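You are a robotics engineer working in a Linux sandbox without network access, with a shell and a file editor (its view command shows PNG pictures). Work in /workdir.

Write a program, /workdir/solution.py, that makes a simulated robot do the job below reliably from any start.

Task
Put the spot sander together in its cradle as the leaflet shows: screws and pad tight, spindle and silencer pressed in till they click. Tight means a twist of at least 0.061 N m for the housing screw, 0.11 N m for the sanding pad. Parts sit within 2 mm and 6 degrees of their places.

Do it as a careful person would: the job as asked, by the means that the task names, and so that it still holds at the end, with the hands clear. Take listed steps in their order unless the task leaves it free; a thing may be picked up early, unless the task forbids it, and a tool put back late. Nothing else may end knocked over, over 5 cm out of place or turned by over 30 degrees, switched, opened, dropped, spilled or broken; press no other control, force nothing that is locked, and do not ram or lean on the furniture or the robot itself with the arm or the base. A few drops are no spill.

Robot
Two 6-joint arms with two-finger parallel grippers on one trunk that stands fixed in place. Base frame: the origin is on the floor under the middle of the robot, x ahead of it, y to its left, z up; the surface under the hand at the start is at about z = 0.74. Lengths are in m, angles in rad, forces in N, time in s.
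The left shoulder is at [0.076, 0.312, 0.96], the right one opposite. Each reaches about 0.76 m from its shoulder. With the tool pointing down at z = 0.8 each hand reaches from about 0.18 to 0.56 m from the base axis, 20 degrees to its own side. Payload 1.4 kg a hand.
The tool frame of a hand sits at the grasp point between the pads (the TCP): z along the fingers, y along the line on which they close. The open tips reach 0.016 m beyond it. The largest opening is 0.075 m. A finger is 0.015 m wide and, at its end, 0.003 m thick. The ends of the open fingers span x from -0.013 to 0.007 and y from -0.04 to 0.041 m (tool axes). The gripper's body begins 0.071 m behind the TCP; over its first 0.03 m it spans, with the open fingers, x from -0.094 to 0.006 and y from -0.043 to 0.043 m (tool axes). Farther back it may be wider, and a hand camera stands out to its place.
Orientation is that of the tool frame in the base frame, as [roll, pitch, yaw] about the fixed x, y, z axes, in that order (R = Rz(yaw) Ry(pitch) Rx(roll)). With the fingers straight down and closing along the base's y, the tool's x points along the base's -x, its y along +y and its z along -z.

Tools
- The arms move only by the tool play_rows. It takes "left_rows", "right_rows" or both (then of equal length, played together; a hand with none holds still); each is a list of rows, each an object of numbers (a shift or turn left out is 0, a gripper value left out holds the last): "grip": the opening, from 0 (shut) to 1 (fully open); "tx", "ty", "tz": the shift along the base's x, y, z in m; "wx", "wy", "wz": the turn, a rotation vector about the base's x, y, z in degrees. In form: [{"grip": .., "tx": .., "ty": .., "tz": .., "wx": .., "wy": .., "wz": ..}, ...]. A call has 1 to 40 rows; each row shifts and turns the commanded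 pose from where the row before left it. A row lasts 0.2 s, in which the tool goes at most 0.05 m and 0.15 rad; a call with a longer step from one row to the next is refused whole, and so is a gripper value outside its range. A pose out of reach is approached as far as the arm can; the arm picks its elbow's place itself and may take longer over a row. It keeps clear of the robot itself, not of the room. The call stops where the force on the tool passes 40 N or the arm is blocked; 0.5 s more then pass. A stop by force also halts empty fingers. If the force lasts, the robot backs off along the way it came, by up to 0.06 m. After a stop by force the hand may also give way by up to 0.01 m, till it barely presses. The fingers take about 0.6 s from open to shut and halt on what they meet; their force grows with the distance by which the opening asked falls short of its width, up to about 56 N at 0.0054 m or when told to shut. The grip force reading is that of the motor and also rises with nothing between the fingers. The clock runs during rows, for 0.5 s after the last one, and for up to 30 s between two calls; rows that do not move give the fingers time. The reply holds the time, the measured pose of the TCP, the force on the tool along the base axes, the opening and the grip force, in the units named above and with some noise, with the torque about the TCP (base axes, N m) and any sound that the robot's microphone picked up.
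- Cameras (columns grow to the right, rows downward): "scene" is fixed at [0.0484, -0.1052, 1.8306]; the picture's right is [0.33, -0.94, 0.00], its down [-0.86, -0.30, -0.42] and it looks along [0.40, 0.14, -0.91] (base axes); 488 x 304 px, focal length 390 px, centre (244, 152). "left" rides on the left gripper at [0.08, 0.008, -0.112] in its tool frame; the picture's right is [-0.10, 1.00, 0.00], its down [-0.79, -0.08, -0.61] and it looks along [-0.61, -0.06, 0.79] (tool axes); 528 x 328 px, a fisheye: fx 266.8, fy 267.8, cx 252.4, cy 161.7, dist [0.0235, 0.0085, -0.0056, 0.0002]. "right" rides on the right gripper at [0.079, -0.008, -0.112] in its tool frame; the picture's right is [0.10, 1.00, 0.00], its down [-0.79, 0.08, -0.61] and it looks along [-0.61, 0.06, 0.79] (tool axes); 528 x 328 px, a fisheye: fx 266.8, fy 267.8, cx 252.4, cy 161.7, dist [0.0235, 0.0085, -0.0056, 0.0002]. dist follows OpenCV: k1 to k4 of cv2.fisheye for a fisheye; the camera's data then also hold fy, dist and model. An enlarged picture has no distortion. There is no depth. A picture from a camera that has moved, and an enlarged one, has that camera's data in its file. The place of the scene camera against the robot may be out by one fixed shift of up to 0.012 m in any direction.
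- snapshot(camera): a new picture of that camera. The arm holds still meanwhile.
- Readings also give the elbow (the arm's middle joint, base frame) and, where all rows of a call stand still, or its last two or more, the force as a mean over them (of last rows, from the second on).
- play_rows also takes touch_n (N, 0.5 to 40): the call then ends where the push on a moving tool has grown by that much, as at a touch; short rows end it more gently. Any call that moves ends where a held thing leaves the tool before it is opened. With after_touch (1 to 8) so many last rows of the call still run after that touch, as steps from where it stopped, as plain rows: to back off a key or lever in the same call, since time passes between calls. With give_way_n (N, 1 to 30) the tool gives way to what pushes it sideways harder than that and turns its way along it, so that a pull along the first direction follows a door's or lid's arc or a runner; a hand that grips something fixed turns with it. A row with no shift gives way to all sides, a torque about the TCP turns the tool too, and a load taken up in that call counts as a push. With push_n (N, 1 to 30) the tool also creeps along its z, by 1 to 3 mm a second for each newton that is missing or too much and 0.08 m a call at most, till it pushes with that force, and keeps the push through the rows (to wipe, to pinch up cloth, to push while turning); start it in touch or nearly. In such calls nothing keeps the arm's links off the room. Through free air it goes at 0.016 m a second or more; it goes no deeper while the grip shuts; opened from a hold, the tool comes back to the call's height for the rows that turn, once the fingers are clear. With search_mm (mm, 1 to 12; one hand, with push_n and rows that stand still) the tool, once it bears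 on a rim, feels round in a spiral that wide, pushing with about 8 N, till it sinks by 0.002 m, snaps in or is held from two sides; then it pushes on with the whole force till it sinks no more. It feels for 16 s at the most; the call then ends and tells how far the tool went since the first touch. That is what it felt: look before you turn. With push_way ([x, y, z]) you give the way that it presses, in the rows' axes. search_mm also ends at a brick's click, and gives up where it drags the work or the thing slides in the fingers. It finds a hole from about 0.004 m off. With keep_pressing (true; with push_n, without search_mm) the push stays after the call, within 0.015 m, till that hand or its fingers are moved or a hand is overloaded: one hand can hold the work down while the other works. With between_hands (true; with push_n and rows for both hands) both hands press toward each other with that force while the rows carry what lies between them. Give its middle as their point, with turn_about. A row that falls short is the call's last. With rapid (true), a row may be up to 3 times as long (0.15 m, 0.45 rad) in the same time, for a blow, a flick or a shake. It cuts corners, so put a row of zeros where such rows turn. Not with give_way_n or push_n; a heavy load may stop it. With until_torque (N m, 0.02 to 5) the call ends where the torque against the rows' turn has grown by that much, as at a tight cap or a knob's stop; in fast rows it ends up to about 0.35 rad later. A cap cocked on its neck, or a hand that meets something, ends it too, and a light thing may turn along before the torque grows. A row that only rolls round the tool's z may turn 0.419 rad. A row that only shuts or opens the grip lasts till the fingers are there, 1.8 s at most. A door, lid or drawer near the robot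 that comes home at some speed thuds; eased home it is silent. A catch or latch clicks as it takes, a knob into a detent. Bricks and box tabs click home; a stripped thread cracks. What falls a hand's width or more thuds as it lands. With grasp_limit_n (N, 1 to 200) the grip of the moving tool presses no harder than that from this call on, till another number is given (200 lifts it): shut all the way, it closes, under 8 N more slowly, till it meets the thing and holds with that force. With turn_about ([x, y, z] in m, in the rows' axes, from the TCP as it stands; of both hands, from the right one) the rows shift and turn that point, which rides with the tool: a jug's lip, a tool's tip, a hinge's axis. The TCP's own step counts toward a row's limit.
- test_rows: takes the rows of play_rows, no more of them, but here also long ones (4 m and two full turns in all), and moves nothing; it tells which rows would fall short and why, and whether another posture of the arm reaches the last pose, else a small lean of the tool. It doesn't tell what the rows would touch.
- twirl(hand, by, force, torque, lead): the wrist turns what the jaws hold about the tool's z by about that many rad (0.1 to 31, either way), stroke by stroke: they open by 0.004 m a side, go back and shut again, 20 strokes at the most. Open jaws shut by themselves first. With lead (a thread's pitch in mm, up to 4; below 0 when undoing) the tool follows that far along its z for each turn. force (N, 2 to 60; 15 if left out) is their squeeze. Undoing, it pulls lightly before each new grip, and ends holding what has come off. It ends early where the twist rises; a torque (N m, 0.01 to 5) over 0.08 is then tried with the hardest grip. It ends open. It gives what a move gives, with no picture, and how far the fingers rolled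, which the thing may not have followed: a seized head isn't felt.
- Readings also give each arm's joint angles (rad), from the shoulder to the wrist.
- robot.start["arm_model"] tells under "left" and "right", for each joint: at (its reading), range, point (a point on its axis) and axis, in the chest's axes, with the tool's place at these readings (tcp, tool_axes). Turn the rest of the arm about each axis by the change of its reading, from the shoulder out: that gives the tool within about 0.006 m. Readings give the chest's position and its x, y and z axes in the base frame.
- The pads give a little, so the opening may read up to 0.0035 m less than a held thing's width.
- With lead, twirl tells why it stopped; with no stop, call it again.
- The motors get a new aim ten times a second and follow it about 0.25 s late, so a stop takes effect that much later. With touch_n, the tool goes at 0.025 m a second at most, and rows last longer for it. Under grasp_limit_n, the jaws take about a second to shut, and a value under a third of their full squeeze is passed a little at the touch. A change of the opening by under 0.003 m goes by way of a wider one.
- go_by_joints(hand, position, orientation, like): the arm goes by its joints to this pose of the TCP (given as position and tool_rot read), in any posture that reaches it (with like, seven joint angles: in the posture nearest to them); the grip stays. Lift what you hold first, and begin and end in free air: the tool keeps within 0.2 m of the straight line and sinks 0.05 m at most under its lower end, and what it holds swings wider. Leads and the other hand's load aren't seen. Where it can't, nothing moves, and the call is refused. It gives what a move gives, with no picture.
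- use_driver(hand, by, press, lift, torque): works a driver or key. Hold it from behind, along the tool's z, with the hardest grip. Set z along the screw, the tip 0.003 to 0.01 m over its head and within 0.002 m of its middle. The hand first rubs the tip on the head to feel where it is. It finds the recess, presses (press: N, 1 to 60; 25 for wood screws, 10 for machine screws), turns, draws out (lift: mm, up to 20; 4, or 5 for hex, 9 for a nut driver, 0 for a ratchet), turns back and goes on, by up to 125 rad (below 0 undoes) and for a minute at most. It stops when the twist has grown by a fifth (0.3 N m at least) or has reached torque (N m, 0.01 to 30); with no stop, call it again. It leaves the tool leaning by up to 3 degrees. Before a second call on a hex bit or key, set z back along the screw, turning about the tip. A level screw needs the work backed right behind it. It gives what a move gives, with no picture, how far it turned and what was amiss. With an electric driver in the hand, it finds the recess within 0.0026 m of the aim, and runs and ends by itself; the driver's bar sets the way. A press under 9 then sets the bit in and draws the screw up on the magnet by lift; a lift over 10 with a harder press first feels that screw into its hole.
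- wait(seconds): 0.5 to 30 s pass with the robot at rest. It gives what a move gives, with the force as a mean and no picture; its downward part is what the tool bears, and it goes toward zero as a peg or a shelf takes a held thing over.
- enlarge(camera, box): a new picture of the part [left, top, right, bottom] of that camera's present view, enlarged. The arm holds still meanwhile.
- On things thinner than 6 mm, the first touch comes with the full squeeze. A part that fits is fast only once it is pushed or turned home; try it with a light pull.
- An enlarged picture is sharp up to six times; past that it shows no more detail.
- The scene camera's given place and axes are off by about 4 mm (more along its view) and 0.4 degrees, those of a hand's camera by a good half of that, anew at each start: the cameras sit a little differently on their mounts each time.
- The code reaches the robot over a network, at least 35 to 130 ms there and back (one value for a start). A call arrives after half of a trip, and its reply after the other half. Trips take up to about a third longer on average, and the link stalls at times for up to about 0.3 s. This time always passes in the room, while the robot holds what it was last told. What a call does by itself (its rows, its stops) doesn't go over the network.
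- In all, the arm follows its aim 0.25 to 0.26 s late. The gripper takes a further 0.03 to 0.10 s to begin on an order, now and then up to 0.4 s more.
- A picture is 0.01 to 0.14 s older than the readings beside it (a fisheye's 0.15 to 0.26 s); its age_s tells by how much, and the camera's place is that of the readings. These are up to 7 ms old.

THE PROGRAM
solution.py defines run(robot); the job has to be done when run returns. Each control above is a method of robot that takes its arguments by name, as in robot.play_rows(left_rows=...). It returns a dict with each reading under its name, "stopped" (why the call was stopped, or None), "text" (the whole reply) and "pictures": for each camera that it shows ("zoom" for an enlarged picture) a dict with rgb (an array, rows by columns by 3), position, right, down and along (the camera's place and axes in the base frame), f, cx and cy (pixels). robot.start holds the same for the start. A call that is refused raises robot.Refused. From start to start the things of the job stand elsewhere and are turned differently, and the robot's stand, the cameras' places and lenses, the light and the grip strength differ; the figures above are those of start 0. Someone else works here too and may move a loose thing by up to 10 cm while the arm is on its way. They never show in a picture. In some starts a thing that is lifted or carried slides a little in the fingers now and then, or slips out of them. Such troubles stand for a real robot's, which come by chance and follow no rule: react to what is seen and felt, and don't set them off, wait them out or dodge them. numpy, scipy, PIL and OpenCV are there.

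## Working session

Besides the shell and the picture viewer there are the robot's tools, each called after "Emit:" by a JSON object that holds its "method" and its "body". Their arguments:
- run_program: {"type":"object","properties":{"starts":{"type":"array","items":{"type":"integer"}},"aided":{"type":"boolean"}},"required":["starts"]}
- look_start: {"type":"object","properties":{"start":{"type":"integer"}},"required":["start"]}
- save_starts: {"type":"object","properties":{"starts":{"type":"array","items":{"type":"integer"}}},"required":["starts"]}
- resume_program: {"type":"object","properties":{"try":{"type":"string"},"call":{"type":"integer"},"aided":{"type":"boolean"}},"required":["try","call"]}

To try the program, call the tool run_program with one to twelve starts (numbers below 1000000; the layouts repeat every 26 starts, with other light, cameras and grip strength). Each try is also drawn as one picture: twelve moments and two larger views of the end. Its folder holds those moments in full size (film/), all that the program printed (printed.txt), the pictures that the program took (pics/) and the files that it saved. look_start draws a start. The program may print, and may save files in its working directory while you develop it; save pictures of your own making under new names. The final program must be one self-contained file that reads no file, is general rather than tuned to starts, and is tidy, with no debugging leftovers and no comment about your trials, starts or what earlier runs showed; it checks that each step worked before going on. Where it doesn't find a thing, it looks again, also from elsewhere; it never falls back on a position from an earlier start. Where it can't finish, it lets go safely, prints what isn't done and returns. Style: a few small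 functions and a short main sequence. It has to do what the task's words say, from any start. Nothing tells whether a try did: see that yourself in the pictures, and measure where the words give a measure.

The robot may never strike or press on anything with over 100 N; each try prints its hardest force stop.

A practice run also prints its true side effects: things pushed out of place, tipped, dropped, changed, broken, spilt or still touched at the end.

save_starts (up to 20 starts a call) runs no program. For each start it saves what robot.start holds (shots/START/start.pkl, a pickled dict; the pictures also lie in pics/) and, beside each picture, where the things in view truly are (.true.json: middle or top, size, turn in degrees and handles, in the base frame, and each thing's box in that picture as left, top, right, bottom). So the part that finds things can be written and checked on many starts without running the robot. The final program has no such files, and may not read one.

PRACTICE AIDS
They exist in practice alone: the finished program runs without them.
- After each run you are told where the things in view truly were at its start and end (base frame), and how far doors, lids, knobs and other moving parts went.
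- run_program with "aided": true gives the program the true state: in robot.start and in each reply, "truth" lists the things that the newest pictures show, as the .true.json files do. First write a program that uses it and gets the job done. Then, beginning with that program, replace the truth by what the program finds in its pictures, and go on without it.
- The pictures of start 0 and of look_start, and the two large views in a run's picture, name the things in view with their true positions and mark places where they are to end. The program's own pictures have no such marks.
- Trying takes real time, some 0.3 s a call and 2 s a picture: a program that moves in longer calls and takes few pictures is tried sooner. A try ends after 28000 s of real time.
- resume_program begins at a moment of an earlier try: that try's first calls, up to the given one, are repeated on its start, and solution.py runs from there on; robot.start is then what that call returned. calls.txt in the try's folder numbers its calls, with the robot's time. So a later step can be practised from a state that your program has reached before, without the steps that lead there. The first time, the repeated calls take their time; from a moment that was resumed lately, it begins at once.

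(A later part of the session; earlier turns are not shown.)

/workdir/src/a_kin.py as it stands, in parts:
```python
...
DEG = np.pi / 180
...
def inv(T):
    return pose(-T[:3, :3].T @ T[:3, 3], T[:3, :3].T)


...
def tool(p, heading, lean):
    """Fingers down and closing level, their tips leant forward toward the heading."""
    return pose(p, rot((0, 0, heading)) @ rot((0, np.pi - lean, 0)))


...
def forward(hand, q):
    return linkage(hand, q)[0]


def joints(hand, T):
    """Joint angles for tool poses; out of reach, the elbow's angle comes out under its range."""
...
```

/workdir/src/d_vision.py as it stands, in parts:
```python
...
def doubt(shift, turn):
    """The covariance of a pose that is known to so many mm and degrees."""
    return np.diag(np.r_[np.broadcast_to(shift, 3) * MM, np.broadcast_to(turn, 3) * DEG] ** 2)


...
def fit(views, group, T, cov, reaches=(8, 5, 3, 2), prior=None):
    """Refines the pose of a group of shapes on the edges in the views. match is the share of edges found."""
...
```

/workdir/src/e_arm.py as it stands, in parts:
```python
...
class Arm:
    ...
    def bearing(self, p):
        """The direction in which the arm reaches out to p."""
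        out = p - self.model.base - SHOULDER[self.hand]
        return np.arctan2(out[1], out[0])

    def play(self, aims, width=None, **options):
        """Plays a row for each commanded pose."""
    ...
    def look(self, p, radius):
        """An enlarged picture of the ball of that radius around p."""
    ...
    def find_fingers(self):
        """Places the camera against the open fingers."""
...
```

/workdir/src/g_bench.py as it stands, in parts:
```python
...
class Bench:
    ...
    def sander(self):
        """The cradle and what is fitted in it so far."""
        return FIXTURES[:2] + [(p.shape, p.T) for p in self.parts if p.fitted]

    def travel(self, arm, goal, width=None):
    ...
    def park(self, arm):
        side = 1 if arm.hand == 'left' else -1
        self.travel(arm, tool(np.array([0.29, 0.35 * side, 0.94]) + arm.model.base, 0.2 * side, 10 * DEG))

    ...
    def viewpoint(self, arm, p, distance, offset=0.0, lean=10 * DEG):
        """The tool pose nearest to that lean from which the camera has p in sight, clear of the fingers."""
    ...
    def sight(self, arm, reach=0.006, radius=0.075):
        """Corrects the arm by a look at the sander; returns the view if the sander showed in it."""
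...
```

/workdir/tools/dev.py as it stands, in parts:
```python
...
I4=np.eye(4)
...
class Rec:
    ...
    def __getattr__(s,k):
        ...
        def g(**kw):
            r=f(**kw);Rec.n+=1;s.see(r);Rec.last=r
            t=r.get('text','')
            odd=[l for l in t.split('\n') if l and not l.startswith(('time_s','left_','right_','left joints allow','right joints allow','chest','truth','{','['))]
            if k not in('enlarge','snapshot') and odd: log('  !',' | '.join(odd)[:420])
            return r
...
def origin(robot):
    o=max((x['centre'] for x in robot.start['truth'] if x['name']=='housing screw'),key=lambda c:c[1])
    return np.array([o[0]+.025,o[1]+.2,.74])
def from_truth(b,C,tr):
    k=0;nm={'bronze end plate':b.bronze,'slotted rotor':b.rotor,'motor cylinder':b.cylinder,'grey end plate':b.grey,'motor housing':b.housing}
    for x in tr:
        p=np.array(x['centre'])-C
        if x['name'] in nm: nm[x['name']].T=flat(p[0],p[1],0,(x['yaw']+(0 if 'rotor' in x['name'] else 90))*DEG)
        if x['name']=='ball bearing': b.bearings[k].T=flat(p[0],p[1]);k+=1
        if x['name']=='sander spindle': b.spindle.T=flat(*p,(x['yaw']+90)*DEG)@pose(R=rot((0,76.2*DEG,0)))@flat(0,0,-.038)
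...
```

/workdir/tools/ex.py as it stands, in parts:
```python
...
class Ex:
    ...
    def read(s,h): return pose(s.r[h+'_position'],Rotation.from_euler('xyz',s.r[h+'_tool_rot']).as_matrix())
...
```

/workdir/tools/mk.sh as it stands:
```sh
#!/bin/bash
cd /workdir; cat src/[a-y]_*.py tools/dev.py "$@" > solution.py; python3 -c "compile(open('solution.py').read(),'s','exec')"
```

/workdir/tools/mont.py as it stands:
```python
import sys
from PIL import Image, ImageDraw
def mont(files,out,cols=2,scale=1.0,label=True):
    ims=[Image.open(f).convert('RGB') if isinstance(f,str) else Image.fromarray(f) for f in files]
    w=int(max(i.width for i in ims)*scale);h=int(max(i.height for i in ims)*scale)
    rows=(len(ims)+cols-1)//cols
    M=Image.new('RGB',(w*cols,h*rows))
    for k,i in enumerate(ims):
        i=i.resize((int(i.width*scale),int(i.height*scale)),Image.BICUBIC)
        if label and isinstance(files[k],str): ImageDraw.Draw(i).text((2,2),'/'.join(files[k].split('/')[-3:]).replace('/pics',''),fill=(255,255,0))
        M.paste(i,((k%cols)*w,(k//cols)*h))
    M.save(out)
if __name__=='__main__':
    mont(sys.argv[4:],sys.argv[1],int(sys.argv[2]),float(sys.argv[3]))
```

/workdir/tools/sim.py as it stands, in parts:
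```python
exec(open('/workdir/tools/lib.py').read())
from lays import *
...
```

```bash
cd /workdir; cut -c1-330 runs/009_start0/log.txt; ls runs/009_start0 | tr '\n' ' '
```

```text
2    see fingers 0.95 93 [-0.2 0.8 0.6 -0.0 0.1 0.0]
4    see fingers 0.95 93 [-0.1 -1.1 -1.6 0.0 0.0 -0.0]
6    see CRADLE 0.9 851 [5.0 10.2 -3.1 1.4 -0.4 0.2]
8    see CRADLE 0.88 840 [-3.6 -2.9 1.6 -0.1 0.6 0.7]
10    see CRADLE 0.94 795 [-0.4 -1.3 0.1 -0.3 0.4 -0.5]
13    see CRADLE 0.9 862 [0.1 -12.0 -5.9 0.7 1.9 -0.9]
15    see CRADLE 0.92 814 [-0.9 4.6 3.0 -0.0 -0.0 1.0]
17    see CRADLE 0.9 828 [-3.7 3.3 -0.4 0.2 0.4 -0.3]
18 == saved setup real 40 sim 28.7
18 ##### bearing left ease 0.86 lean 36.0
21    see BEARING 0.77 330 [8.5 -6.3 2.4 0.1 -0.4 -0.0]
22   ! left hand out of reach, approached as far as the arm can: row 6 (row 6: the arm would meet the robot's body; short by 0.004 m and 0.122 rad)
23    see BEARING 0.7 316 [-2.0 -3.1 -1.3 0.3 0.8 0.4]
24   ! left hand out of reach, approached as far as the arm can: row 1 (row 1: the arm would meet the robot's body; short by 0.006 m and 0.122 rad)
28 width 26.3 in hand err [0.5 -0.0 0.4 -0.2 0.2 0.1]
29    see BEARING 0.65 271 [-0.2 -0.3 -0.5 -0.4 0.2 -0.0]
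29 == saved held real 57 sim 40.7
29 goal ease 0.73 heading -16.01
31    see CRADLE 0.89 507 [1.0 -3.3 1.5 -0.2 -0.3 0.3]
31    see BEARING 0.8 221 [0.7 -0.1 -0.2 -0.1 -0.4 -0.0]
32 go miss [1.9 -0.2 -0.3 0.1 -0.0 -0.1]
34 settled True [0.2 0.1 -1.9 0.1 0.3 -0.1]
35    see CRADLE 0.9 468 [0.5 -0.8 1.3 0.1 -0.0 -0.2]
35    see BEARING 0.87 216 [0.0 -0.1 -0.0 0.1 0.1 0.0]
35 seen miss [-0.3 1.0 -3.2 0.2 0.5 0.0]
36 go miss [0.4 -0.8 -2.2 -0.3 0.1 0.2]
42 settled False [1.3 -1.2 3.4 -0.2 -0.4 0.0]
43    see CRADLE 0.9 521 [-0.6 1.0 -1.0 0.1 0.3 0.0]
43    see BEARING 0.79 213 [0.0 0.0 0.0 -0.0 -0.1 -0.0]
43 seen miss [1.7 -2.1 4.4 -0.4 -0.6 -0.0]
44 go miss [-0.5 1.8 0.4 0.2 0.3 0.1]
50 settled False [-0.8 0.8 -2.4 0.3 0.2 0.1]
51    see CRADLE 0.9 472 [0.1 -1.1 0.9 -0.2 0.0 0.1]
51    see BEARING 0.87 218 [-0.0 -0.1 -0.0 0.1 0.1 0.0]
51 seen miss [-0.9 1.8 -3.3 0.6 0.4 0.0]
52   ! the left tool went since the first touch: [0.0003, -0.0002, -0.0001]
52 after search [3.2 -0.9 -1.8 -0.1 -1.2 -1.1] F [-7.8  3.2 11. ] dt 18.3
53    see CRADLE 0.72 490 [-0.1 0.7 -1.1 0.1 0.2 0.0]
53    see BEARING 0.88 174 [-0.4 0.1 -0.1 0.4 1.7 0.0]
53 seen [2.9 -1.5 -0.9 0.2 0.4 -1.2]
54 still [2.9 -1.5 -0.9 0.2 0.4 -1.2] F [-6.5  3.2 10.6]
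55 open [3.2 -1.8 -0.1 0.2 0.3 -1.1] F [0.1 0.  0.3]
56 up miss [-4.3 3.4 -28.6 1.0 2.0 0.7]
57    see CRADLE 0.75 600 [-0.0 -0.6 0.4 -0.1 -0.2 -0.1]
58    see BEARING 0.71 171 [1.9 -1.3 -0.7 -0.0 0.6 0.0]
58    TRUE ball bearing [ 1. -1. 39.] 118.0 0
58 == saved done real 138 sim 84.3
58 ##### bronze plate left ease 0.86 lean 30.0
61    see BRONZE_PLATE 0.91 229 [-1.1 -1.0 -0.7 -0.0 -0.3 -0.5]
63    see BRONZE_PLATE 0.88 237 [1.7 1.4 0.1 0.4 -0.3 0.4]
67 width 55.7 in hand err [-0.8 -0.0 0.0 0.1 0.1 0.3]
68    see BRONZE_PLATE 0.84 213 [-0.2 -1.1 -0.4 -0.2 0.0 -0.1]
68 == saved held real 161 sim 99.6
68 goal ease 0.82 heading -31.52
70    see CRADLE 0.71 729 [-0.3 0.8 0.6 0.2 0.5 0.4]
70    see BRONZE_PLATE 0.88 214 [-0.1 -0.0 0.0 0.1 0.0 -0.0]
71 go miss [-1.5 0.4 -1.5 0.4 0.2 -0.2]
77 settled False [-0.8 0.6 -2.8 0.0 0.3 0.1]
78    see CRADLE 0.72 731 [0.5 -0.3 0.2 0.3 0.1 0.3]
78    see BRONZE_PLATE 0.88 214 [0.0 -0.0 0.1 -0.2 -0.3 -0.1]
78 seen miss [-1.2 1.0 -3.0 -0.1 0.1 -0.1]
79 go miss [-0.2 2.6 -0.5 0.6 -0.1 0.4]
85 settled False [1.6 -1.6 1.5 -0.1 -0.0 -0.1]
86    see CRADLE 0.73 788 [-0.0 -0.1 0.8 0.1 0.2 0.3]
86    see BRONZE_PLATE 0.88 215 [0.1 -0.0 0.0 0.0 -0.0 0.0]
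86 seen miss [1.4 -1.5 0.8 -0.0 -0.1 -0.2]
87 go miss [-2.1 1.3 -4.2 0.4 0.5 0.2]
93 settled False [0.5 -0.6 1.0 -0.1 -0.0 -0.1]
94    see CRADLE 0.73 788 [0.0 0.5 0.2 0.2 0.2 0.3]
94    see BRONZE_PLATE 0.88 215 [0.0 -0.1 0.0 -0.0 -0.0 -0.0]
94 seen miss [0.4 -1.0 0.8 -0.1 -0.1 -0.2]
95   ! the left tool went since the first touch: [0.0085, -0.0046, -0.0151] | stopped in row 2 (left hand): it sank and bears again, or is held from two sides; the commanded pose is now the measured one
95 after search [20.9 -12.6 19.0 -3.3 -5.7 -0.1] F [-0.7 -0.5 -0.3] dt 6.8
96    see CRADLE 0.76 745 [-0.1 0.5 -0.2 -0.3 -0.6 0.4]
96    see BRONZE_PLATE 0.43 203 [-1.8 -2.7 -1.4 -2.6 -4.8 0.8]
96 seen [21.2 -13.3 19.4 -3.2 -5.7 -0.4]
97 still [21.1 -13.3 18.9 -3.2 -5.7 -0.4] F [-0.8 -0.1  0.1]
98 open [21.0 -13.2 18.8 -3.2 -5.6 -0.4] F [-1.2  0.4 -0.2]
99 up miss [-0.6 0.7 -1.8 0.4 0.6 0.0]
100    see CRADLE 0.74 438 [-0.6 0.8 -1.2 -0.1 -0.4 0.3]
101    see BRONZE_PLATE 0.21 73 [-3.5 -2.7 -3.3 -4.7 -5.0 -0.9]
101 == saved done real 232 sim 136.2
101 ##### rotor left ease 1.0 lean 24.0
104    see ROTOR 0.84 366 [-3.4 -1.9 0.5 0.4 -0.2 -0.4]
106    see ROTOR 0.85 330 [0.0 3.0 -0.3 0.0 0.3 0.1]
115 width 31.1 in hand err [0.8 0.0 1.4 -0.1 0.2 -0.0]
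116    see ROTOR 0.76 318 [-0.4 -0.3 0.5 0.2 -0.2 -0.1]
116 == saved held real 255 sim 153.9
116 goal ease 0.85 heading -5.97
118    see CRADLE 0.59 666 [-0.2 0.2 -0.0 -0.2 -0.2 -0.2]
118    see ROTOR 0.86 316 [0.2 0.1 0.1 0.1 -0.2 0.1]
119 go miss [-1.1 0.8 -1.6 0.0 0.1 -0.1]
120 settled True [-0.1 0.2 -1.4 -0.0 0.0 -0.2]
121    see CRADLE 0.58 661 [-0.3 -0.2 0.3 -0.2 -0.1 -0.1]
121    see ROTOR 0.85 302 [0.0 0.0 -0.0 0.0 -0.1 0.0]
121 seen miss [0.1 0.4 -1.7 0.1 -0.0 -0.1]
122   ! the left tool went since the first touch: [0.0007, -0.0002, -0.0013]
122 after search [9.1 -6.2 -3.5 -4.8 -8.0 -0.1] F [ 2.5 -1.5  9. ] dt 18.5
123    see CRADLE 0.54 605 [-1.9 -0.1 -2.1 0.0 0.6 -0.6]
123    see ROTOR 0.88 242 [-2.1 0.5 0.3 2.2 8.9 -2.2]
123 seen [8.6 -5.5 -1.1 -2.7 0.6 -1.8]
124 still [8.5 -5.5 -1.3 -2.7 0.6 -1.8] F [-0.1  0.4  9. ]
125   ! stops so far: 1, the hardest at 40 N | stopped in row 1 (left hand): the force on the tool passed its limit at 40 N (the readings are from after the stop); the commanded pose is now the measured one
125 open [3.0 -1.9 -13.6 -1.7 2.1 -1.7] F [ 1.2 -0.6 -0.3]
126   ! stops so far: 1, the hardest at 40 N
126 up miss [-1.9 0.5 -3.3 0.5 0.8 -0.1]
127    see CRADLE 0.61 694 [1.0 0.1 1.0 -0.0 -0.1 -0.0]
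128    see ROTOR 0.81 282 [6.4 -1.7 -0.4 0.1 0.1 -4.1]
128    TRUE slotted rotor [ 8. -2. 54.] -94.0 0
128 == saved done real 317 sim 182.6
128 ##### cylinder left ease 0.9 lean 36.0
129   ! stops so far: 1, the hardest at 40 N
130   ! stops so far: 1, the hardest at 40 N
131    see CYLINDER 0.76 309 [-4.1 -5.6 -2.4 0.7 0.0 -1.1]
132   ! stops so far: 1, the hardest at 40 N
133    see CYLINDER 0.82 316 [0.2 3.5 -0.7 0.4 -0.0 0.5]
134   ! stops so far: 1, the hardest at 40 N
135   ! stops so far: 1, the hardest at 40 N
136   ! stops so far: 1, the hardest at 40 N
137   ! stops so far: 1, the hardest at 40 N
137 width 55.3 in hand err [-6.1 -0.0 -2.3 -0.0 -0.7 0.2]
138    see CYLINDER 0.86 255 [0.3 -0.4 0.0 0.2 0.1 -0.4]
138 == saved held real 347 sim 201.8
138 goal ease 0.75 heading -7.45
139   ! stops so far: 1, the hardest at 40 N
140    see CRADLE 0.49 856 [1.5 2.1 0.2 -0.1 0.5 -0.3]
140    see CYLINDER 0.94 255 [0.3 -0.0 -0.1 -0.0 -0.1 0.0]
141   ! stops so far: 1, the hardest at 40 N
141 go miss [-0.5 3.1 -2.1 0.8 -0.1 0.2]
142   ! stops so far: 1, the hardest at 40 N
143   ! stops so far: 1, the hardest at 40 N
144   ! stops so far: 1, the hardest at 40 N
145   ! stops so far: 1, the hardest at 40 N
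146   ! stops so far: 1, the hardest at 40 N
147   ! stops so far: 1, the hardest at 40 N
147 settled False [0.1 -1.5 0.6 -0.1 0.1 -0.1]
148    see CRADLE 0.5 751 [0.0 -0.2 0.2 -0.2 0.1 -0.0]
148    see CYLINDER 0.93 255 [-0.0 0.0 -0.0 0.0 0.0 0.1]
148 seen miss [0.1 -1.5 0.6 -0.1 0.1 0.0]
149   ! stops so far: 1, the hardest at 40 N
149 go miss [-1.6 1.4 -3.3 0.4 0.1 0.1]
150   ! stops so far: 1, the hardest at 40 N
151   ! stops so far: 1, the hardest at 40 N
152   ! stops so far: 1, the hardest at 40 N
153   ! stops so far: 1, the hardest at 40 N
154   ! stops so far: 1, the hardest at 40 N
155   ! stops so far: 1, the hardest at 40 N
155 settled False [0.6 0.1 0.3 -0.0 -0.1 0.1]
156    see CRADLE 0.51 734 [1.0 0.2 0.9 -0.0 -0.1 -0.1]
156    see CYLINDER 0.93 255 [0.1 -0.1 0.1 -0.0 -0.1 0.1]
156 seen miss [-0.2 -0.2 -0.5 -0.1 -0.0 0.3]
157   ! the left tool went since the first touch: [0.001, -0.0015, -0.0045] | stops so far: 1, the hardest at 40 N
157 after search [13.2 -7.1 20.0 -4.1 -7.5 2.2] F [-2.3  2.   8.6] dt 19.5
158    see CRADLE 0.47 682 [-0.6 1.4 -2.7 0.2 0.8 0.0]
158    see CYLINDER 0.25 229 [1.2 1.4 3.8 -1.7 -2.6 1.3]
158 seen [13.2 -7.1 20.0 -4.1 -7.5 2.2]
159   ! stops so far: 1, the hardest at 40 N
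159 still [13.2 -7.1 20.0 -4.1 -7.5 2.2] F [-5.3  2.   9.1]
160   ! stops so far: 1, the hardest at 40 N
160 open [2.7 -1.6 -0.9 -2.7 -4.7 2.3] F [-0.6  0.3  1.3]
161   ! stops so far: 1, the hardest at 40 N
161 up miss [-20.5 10.4 -38.6 2.8 5.5 -1.2]
162    see CRADLE 0.72 528 [0.9 -0.1 0.7 -0.1 -0.2 0.1]
163    see CYLINDER 0.2 223 [-5.1 6.2 -1.4 0.7 2.6 4.3]
163    TRUE motor cylinder [ 5. -8. 64.] -84.0 43
163 == saved done real 447 sim 243.9
calls.txt film film.png log.txt o0002_fingers.jpg o0004_fingers.jpg o0006_CRADLE.jpg o0008_CRADLE.jpg o0010_CRADLE.jpg o0013_CRADLE.jpg o0015_CRADLE.jpg o0017_CRADLE.jpg o0021_BEARING.jpg o0023_BEARING.jpg o0029_BEARING.jpg o0031_BEARING.jpg o0031_CRADLE.jpg o0035_BEARING.jpg o0035_CRADLE.jpg o0043_BEARING.jpg o0043_CRADLE.jpg o0051_BEARING.jpg o0051_CRADLE.jpg o0053_BEARING.jpg o0053_CRADLE.jpg o0057_CRADLE.jpg o0058_BEARING.jpg o0061_BRONZE_PLATE.jpg o0063_BRONZE_PLATE.jpg o0068_BRONZE_PLATE.jpg o0070_BRONZE_PLATE.jpg o0070_CRADLE.jpg o0078_BRONZE_PLATE.jpg o0078_CRADLE.jpg o0086_BRONZE_PLATE.jpg o0086_CRADLE.jpg o0094_BRONZE_PLATE.jpg o0094_CRADLE.jpg o0096_BRONZE_PLATE.jpg o0096_CRADLE.jpg o0100_CRADLE.jpg o0101_BRONZE_PLATE.jpg o0104_ROTOR.jpg o0106_ROTOR.jpg o0116_ROTOR.jpg o0118_CRADLE.jpg o0118_ROTOR.jpg o0121_CRADLE.jpg o0121_ROTOR.jpg o0123_CRADLE.jpg o0123_ROTOR.jpg o0127_CRADLE.jpg o0128_ROTOR.jpg o0131_CYLINDER.jpg o0133_CYLINDER.jpg o0138_CYLINDER.jpg o0140_CRADLE.jpg o0140_CYLINDER.jpg o0148_CRADLE.jpg o0148_CYLINDER.jpg o0156_CRADLE.jpg o0156_CYLINDER.jpg o0158_CRADLE.jpg o0158_CYLINDER.jpg o0162_CRADLE.jpg o0163_CYLINDER.jpg pics printed.txt s_0018_setup.pkl s_0029_held.pkl s_0058_done.pkl s_0068_held.pkl s_0101_done.pkl s_0116_held.pkl s_0128_done.pkl s_0138_held.pkl s_0163_done.pkl solution.py 
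```

```bash
cd /workdir
sed -i "s/('time_s','left_'/('stops so far','time_s','left_'/" tools/dev.py
cat > tools/x4.py <<'E'
def run(robot):
    robot=Rec(robot);C=origin(robot);b=Bench(robot,C);b.C=C;from_truth(b,C,robot.start['truth'])
    a=b.arms[0];D=[]
    b.park(a);a.find_fingers()
    p=np.array([0,0,.085]);T=tool(p,a.bearing(p),28*DEG)
    b.travel(a,b.viewpoint(a,np.array([0,0,.03]),.25));b.sight(a,.06,.13)
    b.travel(a,T);b.sight(a,.02)
    def rec(tag,see=False):
        r=Rec.last;d=dict(tag=tag,aim=joints('left',a.aim),q=a.q.copy(),qr=r['left_joint angles'],F=r['left_contact_force'],M=r['left_ft_torque'],T=a.T,t=r['time_s'])
        if see:
            g=b.sander();v=b.look(a,np.array([0,0,.04]),.06,*g);f=fit([v],g,I4,doubt(10,3),(14,10,8,5,3,2));d['seen']=inv(f.T)@a.T
        D.append(d)
    def aimq(qs): a.play([forward('left',q) for q in qs])
    for j in range(5):
        q0=joints('left',a.aim);e=np.eye(6)[j]*(1.75e-3 if j<3 else 2.6e-3)*(.6 if j==0 else 1.3 if j<3 else 1)
        for k in [*range(1,11),*range(9,-11,-1),*range(-9,1)]:
            aimq([q0+k*e]*2);rec(f'J{j+1}',j in(0,3,4) and k%2==0)
    rng=np.random.default_rng(1);q0=joints('left',a.aim)
    for n,amp in((16,2.5),(30,2.5),(12,4)):
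      for k in range(5):
        q=q0+rng.uniform(-1,1,6)*.008
        aimq([q+(-1)**i*amp*a.FRICTION*(1-i/n) for i in range(n)]+[q]*2);rec(f'dither{n}',True)
    pickle.dump(D,open('D.pkl','wb'))
E
tools/mk.sh tools/x4.py
```

```text
(no output)
```

Emit:
{"method": "run_program", "body": {"starts": [0,3], "aided": true}}

```text
start 0: the program crashed; ended at 262 s after 287 calls; force stops 0; side effects: none; picture: runs/010_start0/film.png
truly, at the start (base frame, m): ball bearing middle [0.324, 0.17, 0.744], turned 142.0 degrees; ball bearing middle [0.562, -0.151, 0.744], turned -36.0 degrees; bronze end plate middle [0.512, 0.108, 0.744], turned -149.0 degrees; slotted rotor middle [0.586, 0.084, 0.751], turned -70.0 degrees; motor cylinder middle [0.67, 0.258, 0.75], turned -108.0 degrees; grey end plate middle [0.382, -0.239, 0.744], turned 5.0 degrees; motor housing middle [0.578, -0.467, 0.768], turned 14.0 degrees; housing screw middle [0.485, -0.19, 0.777], turned -90.0 degrees; housing screw middle [0.485, -0.222, 0.777], turned -90.0 degrees; housing screw middle [0.485, -0.254, 0.777], turned -90.0 degrees; sander spindle middle [0.351, -0.112, 0.754], turned 113.0 degrees; exhaust silencer middle [0.485, -0.292, 0.79], turned -90.0 degrees; sanding pad middle [0.59, -0.235, 0.789], turned -90.0 degrees; tee handle hex key middle [0.589, -0.333, 0.806], turned -90.0 degrees
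truly, at the end (base frame, m): ball bearing middle [0.324, 0.17, 0.744], turned 142.0 degrees; ball bearing middle [0.562, -0.151, 0.744], turned -36.0 degrees; bronze end plate middle [0.512, 0.108, 0.744], turned -149.0 degrees; slotted rotor middle [0.586, 0.084, 0.751], turned -70.0 degrees; motor cylinder middle [0.67, 0.258, 0.75], turned -108.0 degrees; grey end plate middle [0.382, -0.239, 0.744], turned 5.0 degrees; motor housing middle [0.578, -0.467, 0.768], turned 14.0 degrees; housing screw middle [0.485, -0.19, 0.777], turned -90.0 degrees; housing screw middle [0.485, -0.222, 0.777], turned -90.0 degrees; housing screw middle [0.485, -0.254, 0.777], turned -90.0 degrees; sander spindle middle [0.351, -0.112, 0.754], turned 113.0 degrees; exhaust silencer middle [0.485, -0.292, 0.79], turned -90.0 degrees; sanding pad middle [0.59, -0.235, 0.789], turned -90.0 degrees; sander head middle [0.51, -0.029, 0.782], turned -90.0 degrees; leaflet middle [0.768, -0.049, 0.873], turned -91.0 degrees; tee handle hex key middle [0.589, -0.333, 0.806], turned -90.0 degrees
Traceback (most recent call last):
  File "solution.py", line 1174, in run
    aimq([q+(-1)**i*amp*a.FRICTION*(1-i/n) for i in range(n)]+[q]*2);rec(f'dither{n}',True)
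    ~~~~^^^^^^^^^^^^^^^^^^^^^^^^^^^^^^^^^^^^^^^^^^^^^^^^^^^^^^^^^^^^
  File "solution.py", line 1165, in aimq
    def aimq(qs): a.play([forward('left',q) for q in qs])
                  ~~~~~~^^^^^^^^^^^^^^^^^^^^^^^^^^^^^^^^^
  File "solution.py", line 715, in play
    reply = self.take(self.robot.play_rows(**{self.hand + '_rows': rows}, **options))
                      ~~~~~~~~~~~~~~~~~~~~^^^^^^^^^^^^^^^^^^^^^^^^^^^^^^^^^^^^^^^^^^
  File "solution.py", line 1090, in g
    r=f(**kw);Rec.n+=1;s.see(r);Rec.last=r
Refused: row 2 steps farther than a row can; nothing moved

start 3: the program crashed; ended at 262 s after 287 calls; force stops 0; side effects: none; picture: runs/010_start3/film.png
truly, at the start (base frame, m): ball bearing middle [0.4, 0.205, 0.744], turned -166.0 degrees; ball bearing middle [0.564, -0.148, 0.744], turned 95.0 degrees; bronze end plate middle [0.616, 0.037, 0.744], turned -45.0 degrees; slotted rotor middle [0.666, 0.262, 0.751], turned 34.0 degrees; motor cylinder middle [0.397, 0.04, 0.75], turned 126.0 degrees; grey end plate middle [0.346, -0.063, 0.744], turned 153.0 degrees; motor housing middle [0.404, -0.375, 0.768], turned -102.0 degrees; housing screw middle [0.485, -0.19, 0.777], turned -90.0 degrees; housing screw middle [0.485, -0.222, 0.777], turned -90.0 degrees; housing screw middle [0.485, -0.254, 0.777], turned -90.0 degrees; sander spindle middle [0.375, -0.206, 0.754], turned -162.0 degrees; exhaust silencer middle [0.485, -0.292, 0.79], turned -90.0 degrees; sanding pad middle [0.59, -0.235, 0.789], turned -90.0 degrees; tee handle hex key middle [0.589, -0.333, 0.806], turned -90.0 degrees
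truly, at the end (base frame, m): ball bearing middle [0.4, 0.205, 0.744], turned -166.0 degrees; ball bearing middle [0.564, -0.148, 0.744], turned 95.0 degrees; bronze end plate middle [0.616, 0.037, 0.744], turned -45.0 degrees; slotted rotor middle [0.666, 0.262, 0.751], turned 34.0 degrees; motor cylinder middle [0.397, 0.04, 0.75], turned 126.0 degrees; grey end plate middle [0.346, -0.063, 0.744], turned 153.0 degrees; motor housing middle [0.404, -0.375, 0.768], turned -102.0 degrees; housing screw middle [0.485, -0.19, 0.777], turned -90.0 degrees; housing screw middle [0.485, -0.222, 0.777], turned -90.0 degrees; housing screw middle [0.485, -0.254, 0.777], turned -90.0 degrees; sander spindle middle [0.375, -0.206, 0.754], turned -162.0 degrees; exhaust silencer middle [0.485, -0.292, 0.79], turned -90.0 degrees; sanding pad middle [0.59, -0.235, 0.789], turned -90.0 degrees; sander head middle [0.51, -0.029, 0.782], turned -90.0 degrees; leaflet middle [0.791, -0.036, 0.873], turned -85.0 degrees; tee handle hex key middle [0.589, -0.333, 0.806], turned -90.0 degrees
Traceback (most recent call last):
  File "solution.py", line 1174, in run
    aimq([q+(-1)**i*amp*a.FRICTION*(1-i/n) for i in range(n)]+[q]*2);rec(f'dither{n}',True)
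    ~~~~^^^^^^^^^^^^^^^^^^^^^^^^^^^^^^^^^^^^^^^^^^^^^^^^^^^^^^^^^^^^
  File "solution.py", line 1165, in aimq
    def aimq(qs): a.play([forward('left',q) for q in qs])
                  ~~~~~~^^^^^^^^^^^^^^^^^^^^^^^^^^^^^^^^^
  File "solution.py", line 715, in play
    reply = self.take(self.robot.play_rows(**{self.hand + '_rows': rows}, **options))
                      ~~~~~~~~~~~~~~~~~~~~^^^^^^^^^^^^^^^^^^^^^^^^^^^^^^^^^^^^^^^^^^
  File "solution.py", line 1090, in g
    r=f(**kw);Rec.n+=1;s.see(r);Rec.last=r
Refused: row 2 steps farther than a row can; nothing moved
```

```bash
cd /workdir; sed -i 's/for n,amp in((16,2.5),(30,2.5),(12,4)):/for n,amp in((16,2.5),(30,2.5),(10,2.)):/; s/        D.append(d)/        D.append(d);pickle.dump(D,open("D.pkl","wb"))/' tools/x4.py; tools/mk.sh tools/x4.py
```

```text
(no output)
```

Emit:
{"method": "run_program", "body": {"starts": [0,3], "aided": true}}

```text
start 0: the program ran to its end; ended at 279 s after 296 calls; force stops 0; side effects: none; picture: runs/011_start0/film.png
truly, at the start (base frame, m): ball bearing middle [0.324, 0.17, 0.744], turned 142.0 degrees; ball bearing middle [0.562, -0.151, 0.744], turned -36.0 degrees; bronze end plate middle [0.512, 0.108, 0.744], turned -149.0 degrees; slotted rotor middle [0.586, 0.084, 0.751], turned -70.0 degrees; motor cylinder middle [0.67, 0.258, 0.75], turned -108.0 degrees; grey end plate middle [0.382, -0.239, 0.744], turned 5.0 degrees; motor housing middle [0.578, -0.467, 0.768], turned 14.0 degrees; housing screw middle [0.485, -0.19, 0.777], turned -90.0 degrees; housing screw middle [0.485, -0.222, 0.777], turned -90.0 degrees; housing screw middle [0.485, -0.254, 0.777], turned -90.0 degrees; sander spindle middle [0.351, -0.112,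 0.754], turned 113.0 degrees; exhaust silencer middle [0.485, -0.292, 0.79], turned -90.0 degrees; sanding pad middle [0.59, -0.235, 0.789], turned -90.0 degrees; tee handle hex key middle [0.589, -0.333, 0.806], turned -90.0 degrees
truly, at the end (base frame, m): ball bearing middle [0.324, 0.17, 0.744], turned 142.0 degrees; ball bearing middle [0.562, -0.151, 0.744], turned -36.0 degrees; bronze end plate middle [0.512, 0.108, 0.744], turned -149.0 degrees; slotted rotor middle [0.586, 0.084, 0.751], turned -70.0 degrees; motor cylinder middle [0.67, 0.258, 0.75], turned -108.0 degrees; grey end plate middle [0.382, -0.239, 0.744], turned 5.0 degrees; motor housing middle [0.578, -0.467, 0.768], turned 14.0 degrees; housing screw middle [0.485, -0.19, 0.777], turned -90.0 degrees; housing screw middle [0.485, -0.222, 0.777], turned -90.0 degrees; housing screw middle [0.485, -0.254, 0.777], turned -90.0 degrees; sander spindle middle [0.351, -0.112, 0.754], turned 113.0 degrees; exhaust silencer middle [0.485, -0.292, 0.79], turned -90.0 degrees; sanding pad middle [0.59, -0.235, 0.789], turned -90.0 degrees; sander head middle [0.51, -0.029, 0.782], turned -90.0 degrees; leaflet middle [0.768, -0.049, 0.873], turned -91.0 degrees; tee handle hex key middle [0.589, -0.333, 0.806], turned -90.0 degrees

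start 3: the program ran to its end; ended at 279 s after 296 calls; force stops 0; side effects: none; picture: runs/011_start3/film.png
truly, at the start (base frame, m): ball bearing middle [0.4, 0.205, 0.744], turned -166.0 degrees; ball bearing middle [0.564, -0.148, 0.744], turned 95.0 degrees; bronze end plate middle [0.616, 0.037, 0.744], turned -45.0 degrees; slotted rotor middle [0.666, 0.262, 0.751], turned 34.0 degrees; motor cylinder middle [0.397, 0.04, 0.75], turned 126.0 degrees; grey end plate middle [0.346, -0.063, 0.744], turned 153.0 degrees; motor housing middle [0.404, -0.375, 0.768], turned -102.0 degrees; housing screw middle [0.485, -0.19, 0.777], turned -90.0 degrees; housing screw middle [0.485, -0.222, 0.777], turned -90.0 degrees; housing screw middle [0.485, -0.254, 0.777], turned -90.0 degrees; sander spindle middle [0.375, -0.206, 0.754], turned -162.0 degrees; exhaust silencer middle [0.485, -0.292, 0.79], turned -90.0 degrees; sanding pad middle [0.59, -0.235, 0.789], turned -90.0 degrees; tee handle hex key middle [0.589, -0.333, 0.806], turned -90.0 degrees
truly, at the end (base frame, m): ball bearing middle [0.4, 0.205, 0.744], turned -166.0 degrees; ball bearing middle [0.564, -0.148, 0.744], turned 95.0 degrees; bronze end plate middle [0.616, 0.037, 0.744], turned -45.0 degrees; slotted rotor middle [0.666, 0.262, 0.751], turned 34.0 degrees; motor cylinder middle [0.397, 0.04, 0.75], turned 126.0 degrees; grey end plate middle [0.346, -0.063, 0.744], turned 153.0 degrees; motor housing middle [0.404, -0.375, 0.768], turned -102.0 degrees; housing screw middle [0.485, -0.19, 0.777], turned -90.0 degrees; housing screw middle [0.485, -0.222, 0.777], turned -90.0 degrees; housing screw middle [0.485, -0.254, 0.777], turned -90.0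 degrees; sander spindle middle [0.375, -0.206, 0.754], turned -162.0 degrees; exhaust silencer middle [0.485, -0.292, 0.79], turned -90.0 degrees; sanding pad middle [0.59, -0.235, 0.789], turned -90.0 degrees; sander head middle [0.51, -0.029, 0.782], turned -90.0 degrees; leaflet middle [0.791, -0.036, 0.873], turned -85.0 degrees; tee handle hex key middle [0.589, -0.333, 0.806], turned -90.0 degrees
```

```bash
cd /workdir; python3 -c "import matplotlib; print(matplotlib.__version__)"; cat > tools/an8.py <<'E'
exec(open('/workdir/tools/lib.py').read())
for st in(0,3):
    D=pickle.load(open(f'/workdir/runs/011_start{st}/D.pkl','rb'))
    for j in range(5):
        S=[d for d in D if d['tag']==f'J{j+1}']
        a0=S[0]['aim'][j]
        print(f'J{j+1} aim',' '.join('%d'%round((d['aim'][j]-a0)*1e3) for d in S))
        print('     q',' '.join('%.1f'%((d['q'][j]-a0)*1e3) for d in S))
        print('   others ptp',np.ptp([d['q'] for d in S],axis=0)*1e3)
    for t in('dither16','dither30','dither10'):
        print(t,[list(((d['q']-d['aim'])*1e3).round(1)) for d in D if d['tag']==t].__repr__().replace('np.float64(','').replace(')',''))
E
python3 tools/an8.py
```

```text
J1 aim 0 1 2 3 4 5 6 7 9 9 9 7 6 5 4 3 2 1 0 -1 -2 -3 -4 -5 -6 -7 -8 -9 -10 -12 -10 -9 -8 -7 -6 -5 -4 -3 -2 -1
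     q 0.3 0.5 2.0 2.5 2.5 1.9 2.7 3.7 4.3 2.0 4.1 2.7 2.7 3.6 2.1 2.7 3.7 1.4 0.8 -1.3 -1.6 -1.6 -1.7 -3.4 -3.2 -4.6 -6.7 -6.9 -8.2 -9.3 -9.7 -8.7 -7.8 -7.8 -7.5 -6.5 -6.0 -5.4 -5.4 -5.0
   others ptp [13.99  3.54 14.42 12.63  3.63  6.68]
J2 aim 0 2 4 7 9 12 14 17 18 20 18 17 14 12 9 7 4 2 0 -2 -4 -6 -8 -11 -14 -16 -19 -21 -22 -25 -22 -21 -19 -16 -14 -11 -8 -6 -4 -2
     q -0.2 0.3 -0.2 3.2 3.7 5.2 11.4 12.4 12.3 12.9 13.2 11.6 12.3 12.8 12.3 10.4 9.7 10.0 8.1 6.1 8.3 5.0 5.5 1.1 0.2 -5.7 -4.9 -9.9 -10.5 -11.5 -11.8 -12.3 -14.1 -13.1 -13.0 -12.7 -13.1 -12.6 -12.8 -5.7
   others ptp [ 3.04 27.26 18.11 18.66  3.65  3.06]
J3 aim 0 4 6 7 9 11 13 15 19 21 19 15 13 11 9 7 6 4 0 -2 -4 -8 -10 -12 -14 -15 -17 -19 -23 -25 -23 -19 -17 -15 -14 -12 -10 -8 -4 -2
     q -0.8 4.8 10.8 8.0 13.1 11.5 11.9 16.3 20.6 20.4 21.4 12.3 13.1 9.5 10.4 10.2 7.7 3.3 1.8 1.8 -0.6 -12.1 -14.2 -15.4 -7.8 -10.0 -16.7 -24.9 -27.7 -30.0 -20.4 -21.9 -14.0 -14.0 -9.2 -11.0 -8.3 -4.1 2.5 8.4
   others ptp [ 5.82  8.29 51.41 20.98  6.7   2.22]
J4 aim 0 2 5 8 10 12 18 20 20 22 20 20 18 12 10 8 5 2 0 -2 -5 -7 -10 -12 -14 -17 -22 -24 -24 -27 -24 -24 -22 -17 -14 -12 -10 -7 -5 -2
     q -8.9 -8.9 0.5 4.7 4.7 5.5 16.3 19.6 18.6 14.9 16.5 16.6 16.6 9.7 9.4 9.5 11.4 -2.0 -2.0 3.0 3.0 1.7 1.0 -17.8 -14.6 -11.5 -26.1 -26.6 -26.3 -23.2 -22.9 -22.9 -25.2 -25.9 -20.4 -23.7 -16.3 -17.4 -16.1 -16.1
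   others ptp [ 4.38  4.8  21.53 46.19  4.83  2.36]
J5 aim 0 1 4 7 10 13 16 19 21 23 21 19 16 13 10 7 4 1 0 -3 -6 -7 -10 -13 -16 -19 -22 -25 -27 -29 -27 -25 -22 -19 -16 -13 -10 -7 -6 -3
     q -4.1 -4.2 2.6 4.2 8.4 7.9 8.6 8.6 8.5 20.1 21.0 20.5 19.2 19.3 19.7 11.7 9.2 8.7 -1.2 -3.5 -3.3 -3.1 -4.3 -8.1 -8.2 -7.6 -13.7 -13.5 -20.0 -20.0 -22.9 -20.7 -20.4 -20.8 -21.4 -16.2 -16.2 -9.6 -9.2 -8.5
   others ptp [ 4.18  3.12 15.03 19.1  43.94  6.59]
dither16 [[-0.6, 5.1, -1.2, 3.0, 0.7, 2.6], [-1.2, -1.0, -2.1, 0.4, -2.4, 3.5], [-1.1, 2.5, -2.6, 1.3, -0.9, 2.2], [-0.5, 1.9, -2.1, 4.8, -0.4, -1.1], [-2.2, 1.5, 12.5, -11.3, -0.8, 0.3]]
dither30 [[-1.6, 1.7, -1.8, 3.8, 1.9, 1.7], [-0.9, 1.0, 6.0, -4.6, 1.4, 0.0], [-0.8, -1.7, -1.0, 1.8, -1.4, 2.4], [-0.5, 1.1, 5.4, -2.3, -1.1, 3.7], [-0.7, -0.6, 0.3, 1.0, 0.9, 1.6]]
dither10 [[-1.5, 2.3, -4.2, 2.9, 0.3, 2.0], [-0.8, -0.0, -4.0, 6.2, -0.0, 3.5], [-1.3, 3.6, -3.9, 3.7, 0.0, 3.3], [-1.2, -1.5, -1.9, 4.6, 0.2, 2.1], [-2.1, 1.4, -2.8, 1.6, 0.6, 0.3]]
J1 aim 0 1 2 3 4 5 6 7 8 9 8 7 6 5 4 3 2 1 0 -1 -2 -3 -4 -5 -6 -7 -8 -9 -11 -12 -11 -9 -8 -7 -6 -5 -4 -3 -2 -1
     q 1.1 1.1 1.5 3.5 3.6 4.6 5.0 5.3 5.3 6.6 5.8 5.1 5.2 3.9 3.8 3.6 2.8 1.7 1.2 -1.4 -3.4 -3.4 -3.4 -3.5 -4.1 -6.4 -6.6 -8.2 -8.4 -11.0 -10.1 -10.1 -8.9 -8.7 -7.7 -7.6 -7.1 -5.8 -4.6 -5.0
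   others ptp [17.61  2.99 12.56  8.72  2.57  6.9 ]
J2 aim 0 2 4 6 9 12 14 16 18 20 18 16 14 12 9 6 4 2 0 -2 -5 -7 -9 -11 -14 -17 -19 -21 -23 -25 -23 -21 -19 -17 -14 -11 -9 -7 -5 -2
     q -3.8 -3.0 -2.8 -1.7 -1.6 -1.6 0.7 8.9 8.9 10.0 10.4 10.2 9.3 8.0 7.5 9.2 5.6 5.8 5.5 4.8 2.2 2.8 -1.9 -8.2 -8.9 -9.6 -13.5 -13.7 -13.0 -23.4 -25.1 -23.9 -24.1 -21.5 -21.9 -17.8 -12.6 -12.4 -12.3 -11.7
   others ptp [ 2.91 35.51 18.9  19.63  4.28  3.72]
J3 aim 0 4 6 8 10 11 13 15 19 21 19 15 13 11 10 8 6 4 0 -2 -4 -8 -10 -11 -14 -15 -17 -19 -22 -25 -22 -19 -17 -15 -14 -11 -10 -8 -4 -2
     q 6.8 10.9 9.6 12.5 12.0 13.6 12.4 16.4 25.1 23.9 23.9 12.1 14.1 12.4 1.0 4.4 -5.0 -0.7 -9.7 -8.2 -9.4 -7.2 -7.6 -8.6 -8.4 -10.7 -10.2 -15.3 -20.1 -26.7 -27.4 -23.1 -18.2 -10.7 -7.7 -9.2 -9.2 -9.8 -8.5 -0.4
   others ptp [ 4.2   9.2  52.43 20.89  6.75  2.83]
J4 aim 0 2 5 8 10 12 17 19 20 22 20 19 17 12 10 8 5 2 0 -2 -5 -7 -10 -12 -14 -17 -22 -24 -25 -27 -25 -24 -22 -17 -14 -12 -10 -7 -5 -2
     q -2.0 -1.7 -2.0 5.1 5.4 2.6 2.1 15.5 16.1 16.1 16.1 16.2 16.6 5.1 6.8 12.2 10.3 10.7 -5.0 -7.2 -3.9 -3.9 -10.5 -10.8 -10.5 -11.3 -25.2 -31.6 -31.9 -27.2 -29.4 -25.4 -27.8 -25.2 -24.6 -19.4 -18.5 -20.3 -20.2 -4.9
   others ptp [ 4.14  2.61 17.55 48.48  4.71  2.27]
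J5 aim 0 2 4 7 9 12 14 17 21 24 21 17 14 12 9 7 4 2 0 -3 -6 -8 -10 -13 -15 -18 -20 -23 -27 -30 -27 -23 -20 -18 -15 -13 -10 -8 -6 -3
     q -3.2 0.8 0.8 9.6 7.2 7.4 17.2 16.8 16.7 22.3 23.3 20.9 21.2 20.6 20.5 12.7 13.5 12.4 6.3 6.0 6.0 -5.8 -5.4 -5.5 -5.5 -10.9 -10.9 -19.9 -19.1 -23.6 -22.9 -21.4 -23.9 -22.4 -12.7 -12.8 -13.8 -9.7 -9.7 -0.2
   others ptp [ 4.43  3.73 20.81 17.49 47.19  6.55]
dither16 [[-2.6, -4.9, 5.7, -7.2, 2.2, -0.2], [-1.6, 0.8, -1.6, -0.3, 1.9, -1.0], [-2.6, -4.4, 5.5, -5.3, 0.9, 0.8], [-2.1, -2.1, 1.1, -0.9, 2.5, -1.5], [-2.0, -0.5, 3.0, -3.8, 0.3, -2.1]]
dither30 [[-4.2, -0.6, 0.7, -2.9, 3.1, 0.4], [-0.8, -0.1, -8.4, 6.5, 1.4, 0.9], [-2.0, -0.5, 6.8, -5.6, 2.8, -1.9], [-2.0, -1.3, 1.0, 1.0, 1.1, -0.6], [-1.2, -5.9, 9.6, -9.4, 3.6, -2.2]]
dither10 [[-3.0, -4.1, 5.9, -6.2, 2.6, -2.5], [-2.8, -3.6, 7.4, -9.1, 4.4, -4.4], [-2.5, 4.4, -2.2, -2.3, 4.5, -2.0], [-1.2, 0.7, 1.1, -2.1, 0.2, -0.2], [-3.2, -8.6, 5.3, -3.2, 2.9, -0.4]]Traceback (most recent call last):
  File "<string>", line 1, in <module>
    import matplotlib; print(matplotlib.__version__)
    ^^^^^^^^^^^^^^^^^
ModuleNotFoundError: No module named 'matplotlib'
```

```bash
cd /workdir; cat > tools/an8.py <<'E'
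exec(open('/workdir/tools/lib.py').read())
def Q(d):
    r=np.array(d['qr']);return np.array([-r[0],r[1],r[3],r[4],r[5]-np.pi/2,-r[6]])
D=pickle.load(open(f'/workdir/runs/011_start0/D.pkl','rb'))
print(D[0]['qr'],D[0]['q'].round(4).tolist(),D[0]['F'],D[0]['M'])
for st in(0,3):
    D=pickle.load(open(f'/workdir/runs/011_start{st}/D.pkl','rb'))
    print('offset',np.mean([Q(d)-d['q'] for d in D],0)*1e3,np.std([Q(d)-d['q'] for d in D],0)*1e3)
    for j in range(5):
        S=[d for d in D if d['tag']==f'J{j+1}']
        a0=S[0]['aim'][j]
        print(f'J{j+1} aim',' '.join('%3d'%round((d['aim'][j]-a0)*1e3) for d in S))
        print('     q',' '.join('%3d'%round((Q(d)[j]-a0)*1e3) for d in S),'others',np.ptp([Q(d) for d in S],axis=0)*1e3)
E
python3 tools/an8.py
```

```text
[0.585, 0.864, 0.0, 1.243, 0.546, 1.585, -0.009] [-0.5848, 0.8632, 1.2439, 0.5453, 0.0135, 0.0078] [1.0, -1.9, -0.2] [0.0, 0.01, 0.01]
offset [ 0.16 -0.13  0.15 -0.03  0.44 -0.36] [0.63 0.98 1.58 1.36 1.05 0.98]
J1 aim   0   1   2   3   4   5   6   7   9   9   9   7   6   5   4   3   2   1   0  -1  -2  -3  -4  -5  -6  -7  -8  -9 -10 -12 -10  -9  -8  -7  -6  -5  -4  -3  -2  -1
     q   0   0   2   2   2   2   2   4   4   2   4   2   2   4   2   2   2   0   0  -1  -1  -1  -1  -3  -3  -5  -7  -7  -8 -10 -10 -10  -8  -8  -7  -7  -5  -5  -5  -5 others [14.  2. 12. 11.  2.  7.]
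J2 aim   0   2   4   7   9  12  14  17  18  20  18  17  14  12   9   7   4   2   0  -2  -4  -6  -8 -11 -14 -16 -19 -21 -22 -25 -22 -21 -19 -16 -14 -11  -8  -6  -4  -2
     q  -1  -1  -1   2   2   4  11  13  13  13  13  13  13  13  13   9   8   9   8   8   8   6   4   1  -1  -6  -6 -10 -10 -12 -12 -12 -13 -13 -13 -13 -13 -13 -12  -8 others [ 4. 26. 15. 18.  2.  2.]
J3 aim   0   4   6   7   9  11  13  15  19  21  19  15  13  11   9   7   6   4   0  -2  -4  -8 -10 -12 -14 -15 -17 -19 -23 -25 -23 -19 -17 -15 -14 -12 -10  -8  -4  -2
     q  -1   3  11  11  11  10  11  17  22  20  20  11  11   8  10  10   8   3   3   3  -1 -13 -13 -13  -8 -10 -13 -27 -27 -29 -20 -20 -11 -13 -11 -11  -6  -4  -1   6 others [ 6.  7. 51. 18.  6.  0.]
J4 aim   0   2   5   8  10  12  18  20  20  22  20  20  18  12  10   8   5   2   0  -2  -5  -7 -10 -12 -14 -17 -22 -24 -24 -27 -24 -24 -22 -17 -14 -12 -10  -7  -5  -2
     q -10 -10   1   6   6   4  18  18  18  15  15  16  16   9   9   9   9  -3  -3   1   2   2   1 -17 -15 -12 -27 -27 -27 -24 -24 -24 -27 -27 -22 -22 -17 -15 -15 -15 others [ 3.  4. 19. 45.  6.  2.]
J5 aim   0   1   4   7  10  13  16  19  21  23  21  19  16  13  10   7   4   1   0  -3  -6  -7 -10 -13 -16 -19 -22 -25 -27 -29 -27 -25 -22 -19 -16 -13 -10  -7  -6  -3
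     q  -2  -2   3   5   8   8  10  10  10  20  20  20  19  19  19  12  10  10   0  -2  -2  -2  -4  -7  -7  -7 -14 -14 -21 -21 -21 -20 -21 -21 -21 -16 -16  -9  -9  -7 others [ 3.  2. 14. 19. 41.  4.]
offset [-0.06  0.04 -0.09 -0.23  0.11  0.07] [0.63 0.76 1.52 1.48 0.95 0.82]
J1 aim   0   1   2   3   4   5   6   7   8   9   8   7   6   5   4   3   2   1   0  -1  -2  -3  -4  -5  -6  -7  -8  -9 -11 -12 -11  -9  -8  -7  -6  -5  -4  -3  -2  -1
     q   2   2   2   3   3   5   5   5   5   7   5   5   5   3   3   3   3   2   2  -2  -4  -4  -4  -4  -4  -5  -5  -9  -9 -11 -11 -11  -9  -9  -7  -7  -7  -5  -4  -5 others [18.  0. 14. 11.  3.  7.]
J2 aim   0   2   4   6   9  12  14  16  18  20  18  16  14  12   9   6   4   2   0  -2  -5  -7  -9 -11 -14 -17 -19 -21 -23 -25 -23 -21 -19 -17 -14 -11  -9  -7  -5  -2
     q  -4  -3  -3  -3  -3  -3   1   8  10  10  10  10  10   8   8   8   6   6   6   6   4   4  -3  -8 -10 -10 -13 -13 -13 -24 -24 -24 -24 -22 -22 -18 -13 -13 -13 -11 others [ 1. 34. 17. 21.  3.  1.]
J3 aim   0   4   6   8  10  11  13  15  19  21  19  15  13  11  10   8   6   4   0  -2  -4  -8 -10 -11 -14 -15 -17 -19 -22 -25 -22 -19 -17 -15 -14 -11 -10  -8  -4  -2
     q   7  10  10  14  14  14  14  15  24  24  24  10  12  10   1   3  -4  -4  -9  -9  -9 -11 -11 -11 -11 -11 -11 -18 -23 -26 -28 -25 -20 -13  -9  -9  -9 -11  -9   1 others [ 5.  8. 52. 19.  5.  2.]
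J4 aim   0   2   5   8  10  12  17  19  20  22  20  19  17  12  10   8   5   2   0  -2  -5  -7 -10 -12 -14 -17 -22 -24 -25 -27 -25 -24 -22 -17 -14 -12 -10  -7  -5  -2
     q  -3  -3  -3   4   4   4   4  16  16  16  16  16  16   6   9  11  11  11  -5  -5  -3  -3 -12 -12 -12 -10 -24 -31 -31 -27 -27 -27 -27 -24 -24 -19 -19 -17 -17  -3 others [ 4.  1. 16. 47.  4.  0.]
J5 aim   0   2   4   7   9  12  14  17  21  24  21  17  14  12   9   7   4   2   0  -3  -6  -8 -10 -13 -15 -18 -20 -23 -27 -30 -27 -23 -20 -18 -15 -13 -10  -8  -6  -3
     q  -3   2   2   7   7   7  16  16  16  23  23  20  21  20  20  13  13  13   6   6   6  -7  -7  -7  -5 -10 -10 -19 -19 -22 -22 -22 -22 -22 -14 -14 -14  -8  -8   0 others [ 5.  1. 20. 14. 45.  7.]
```

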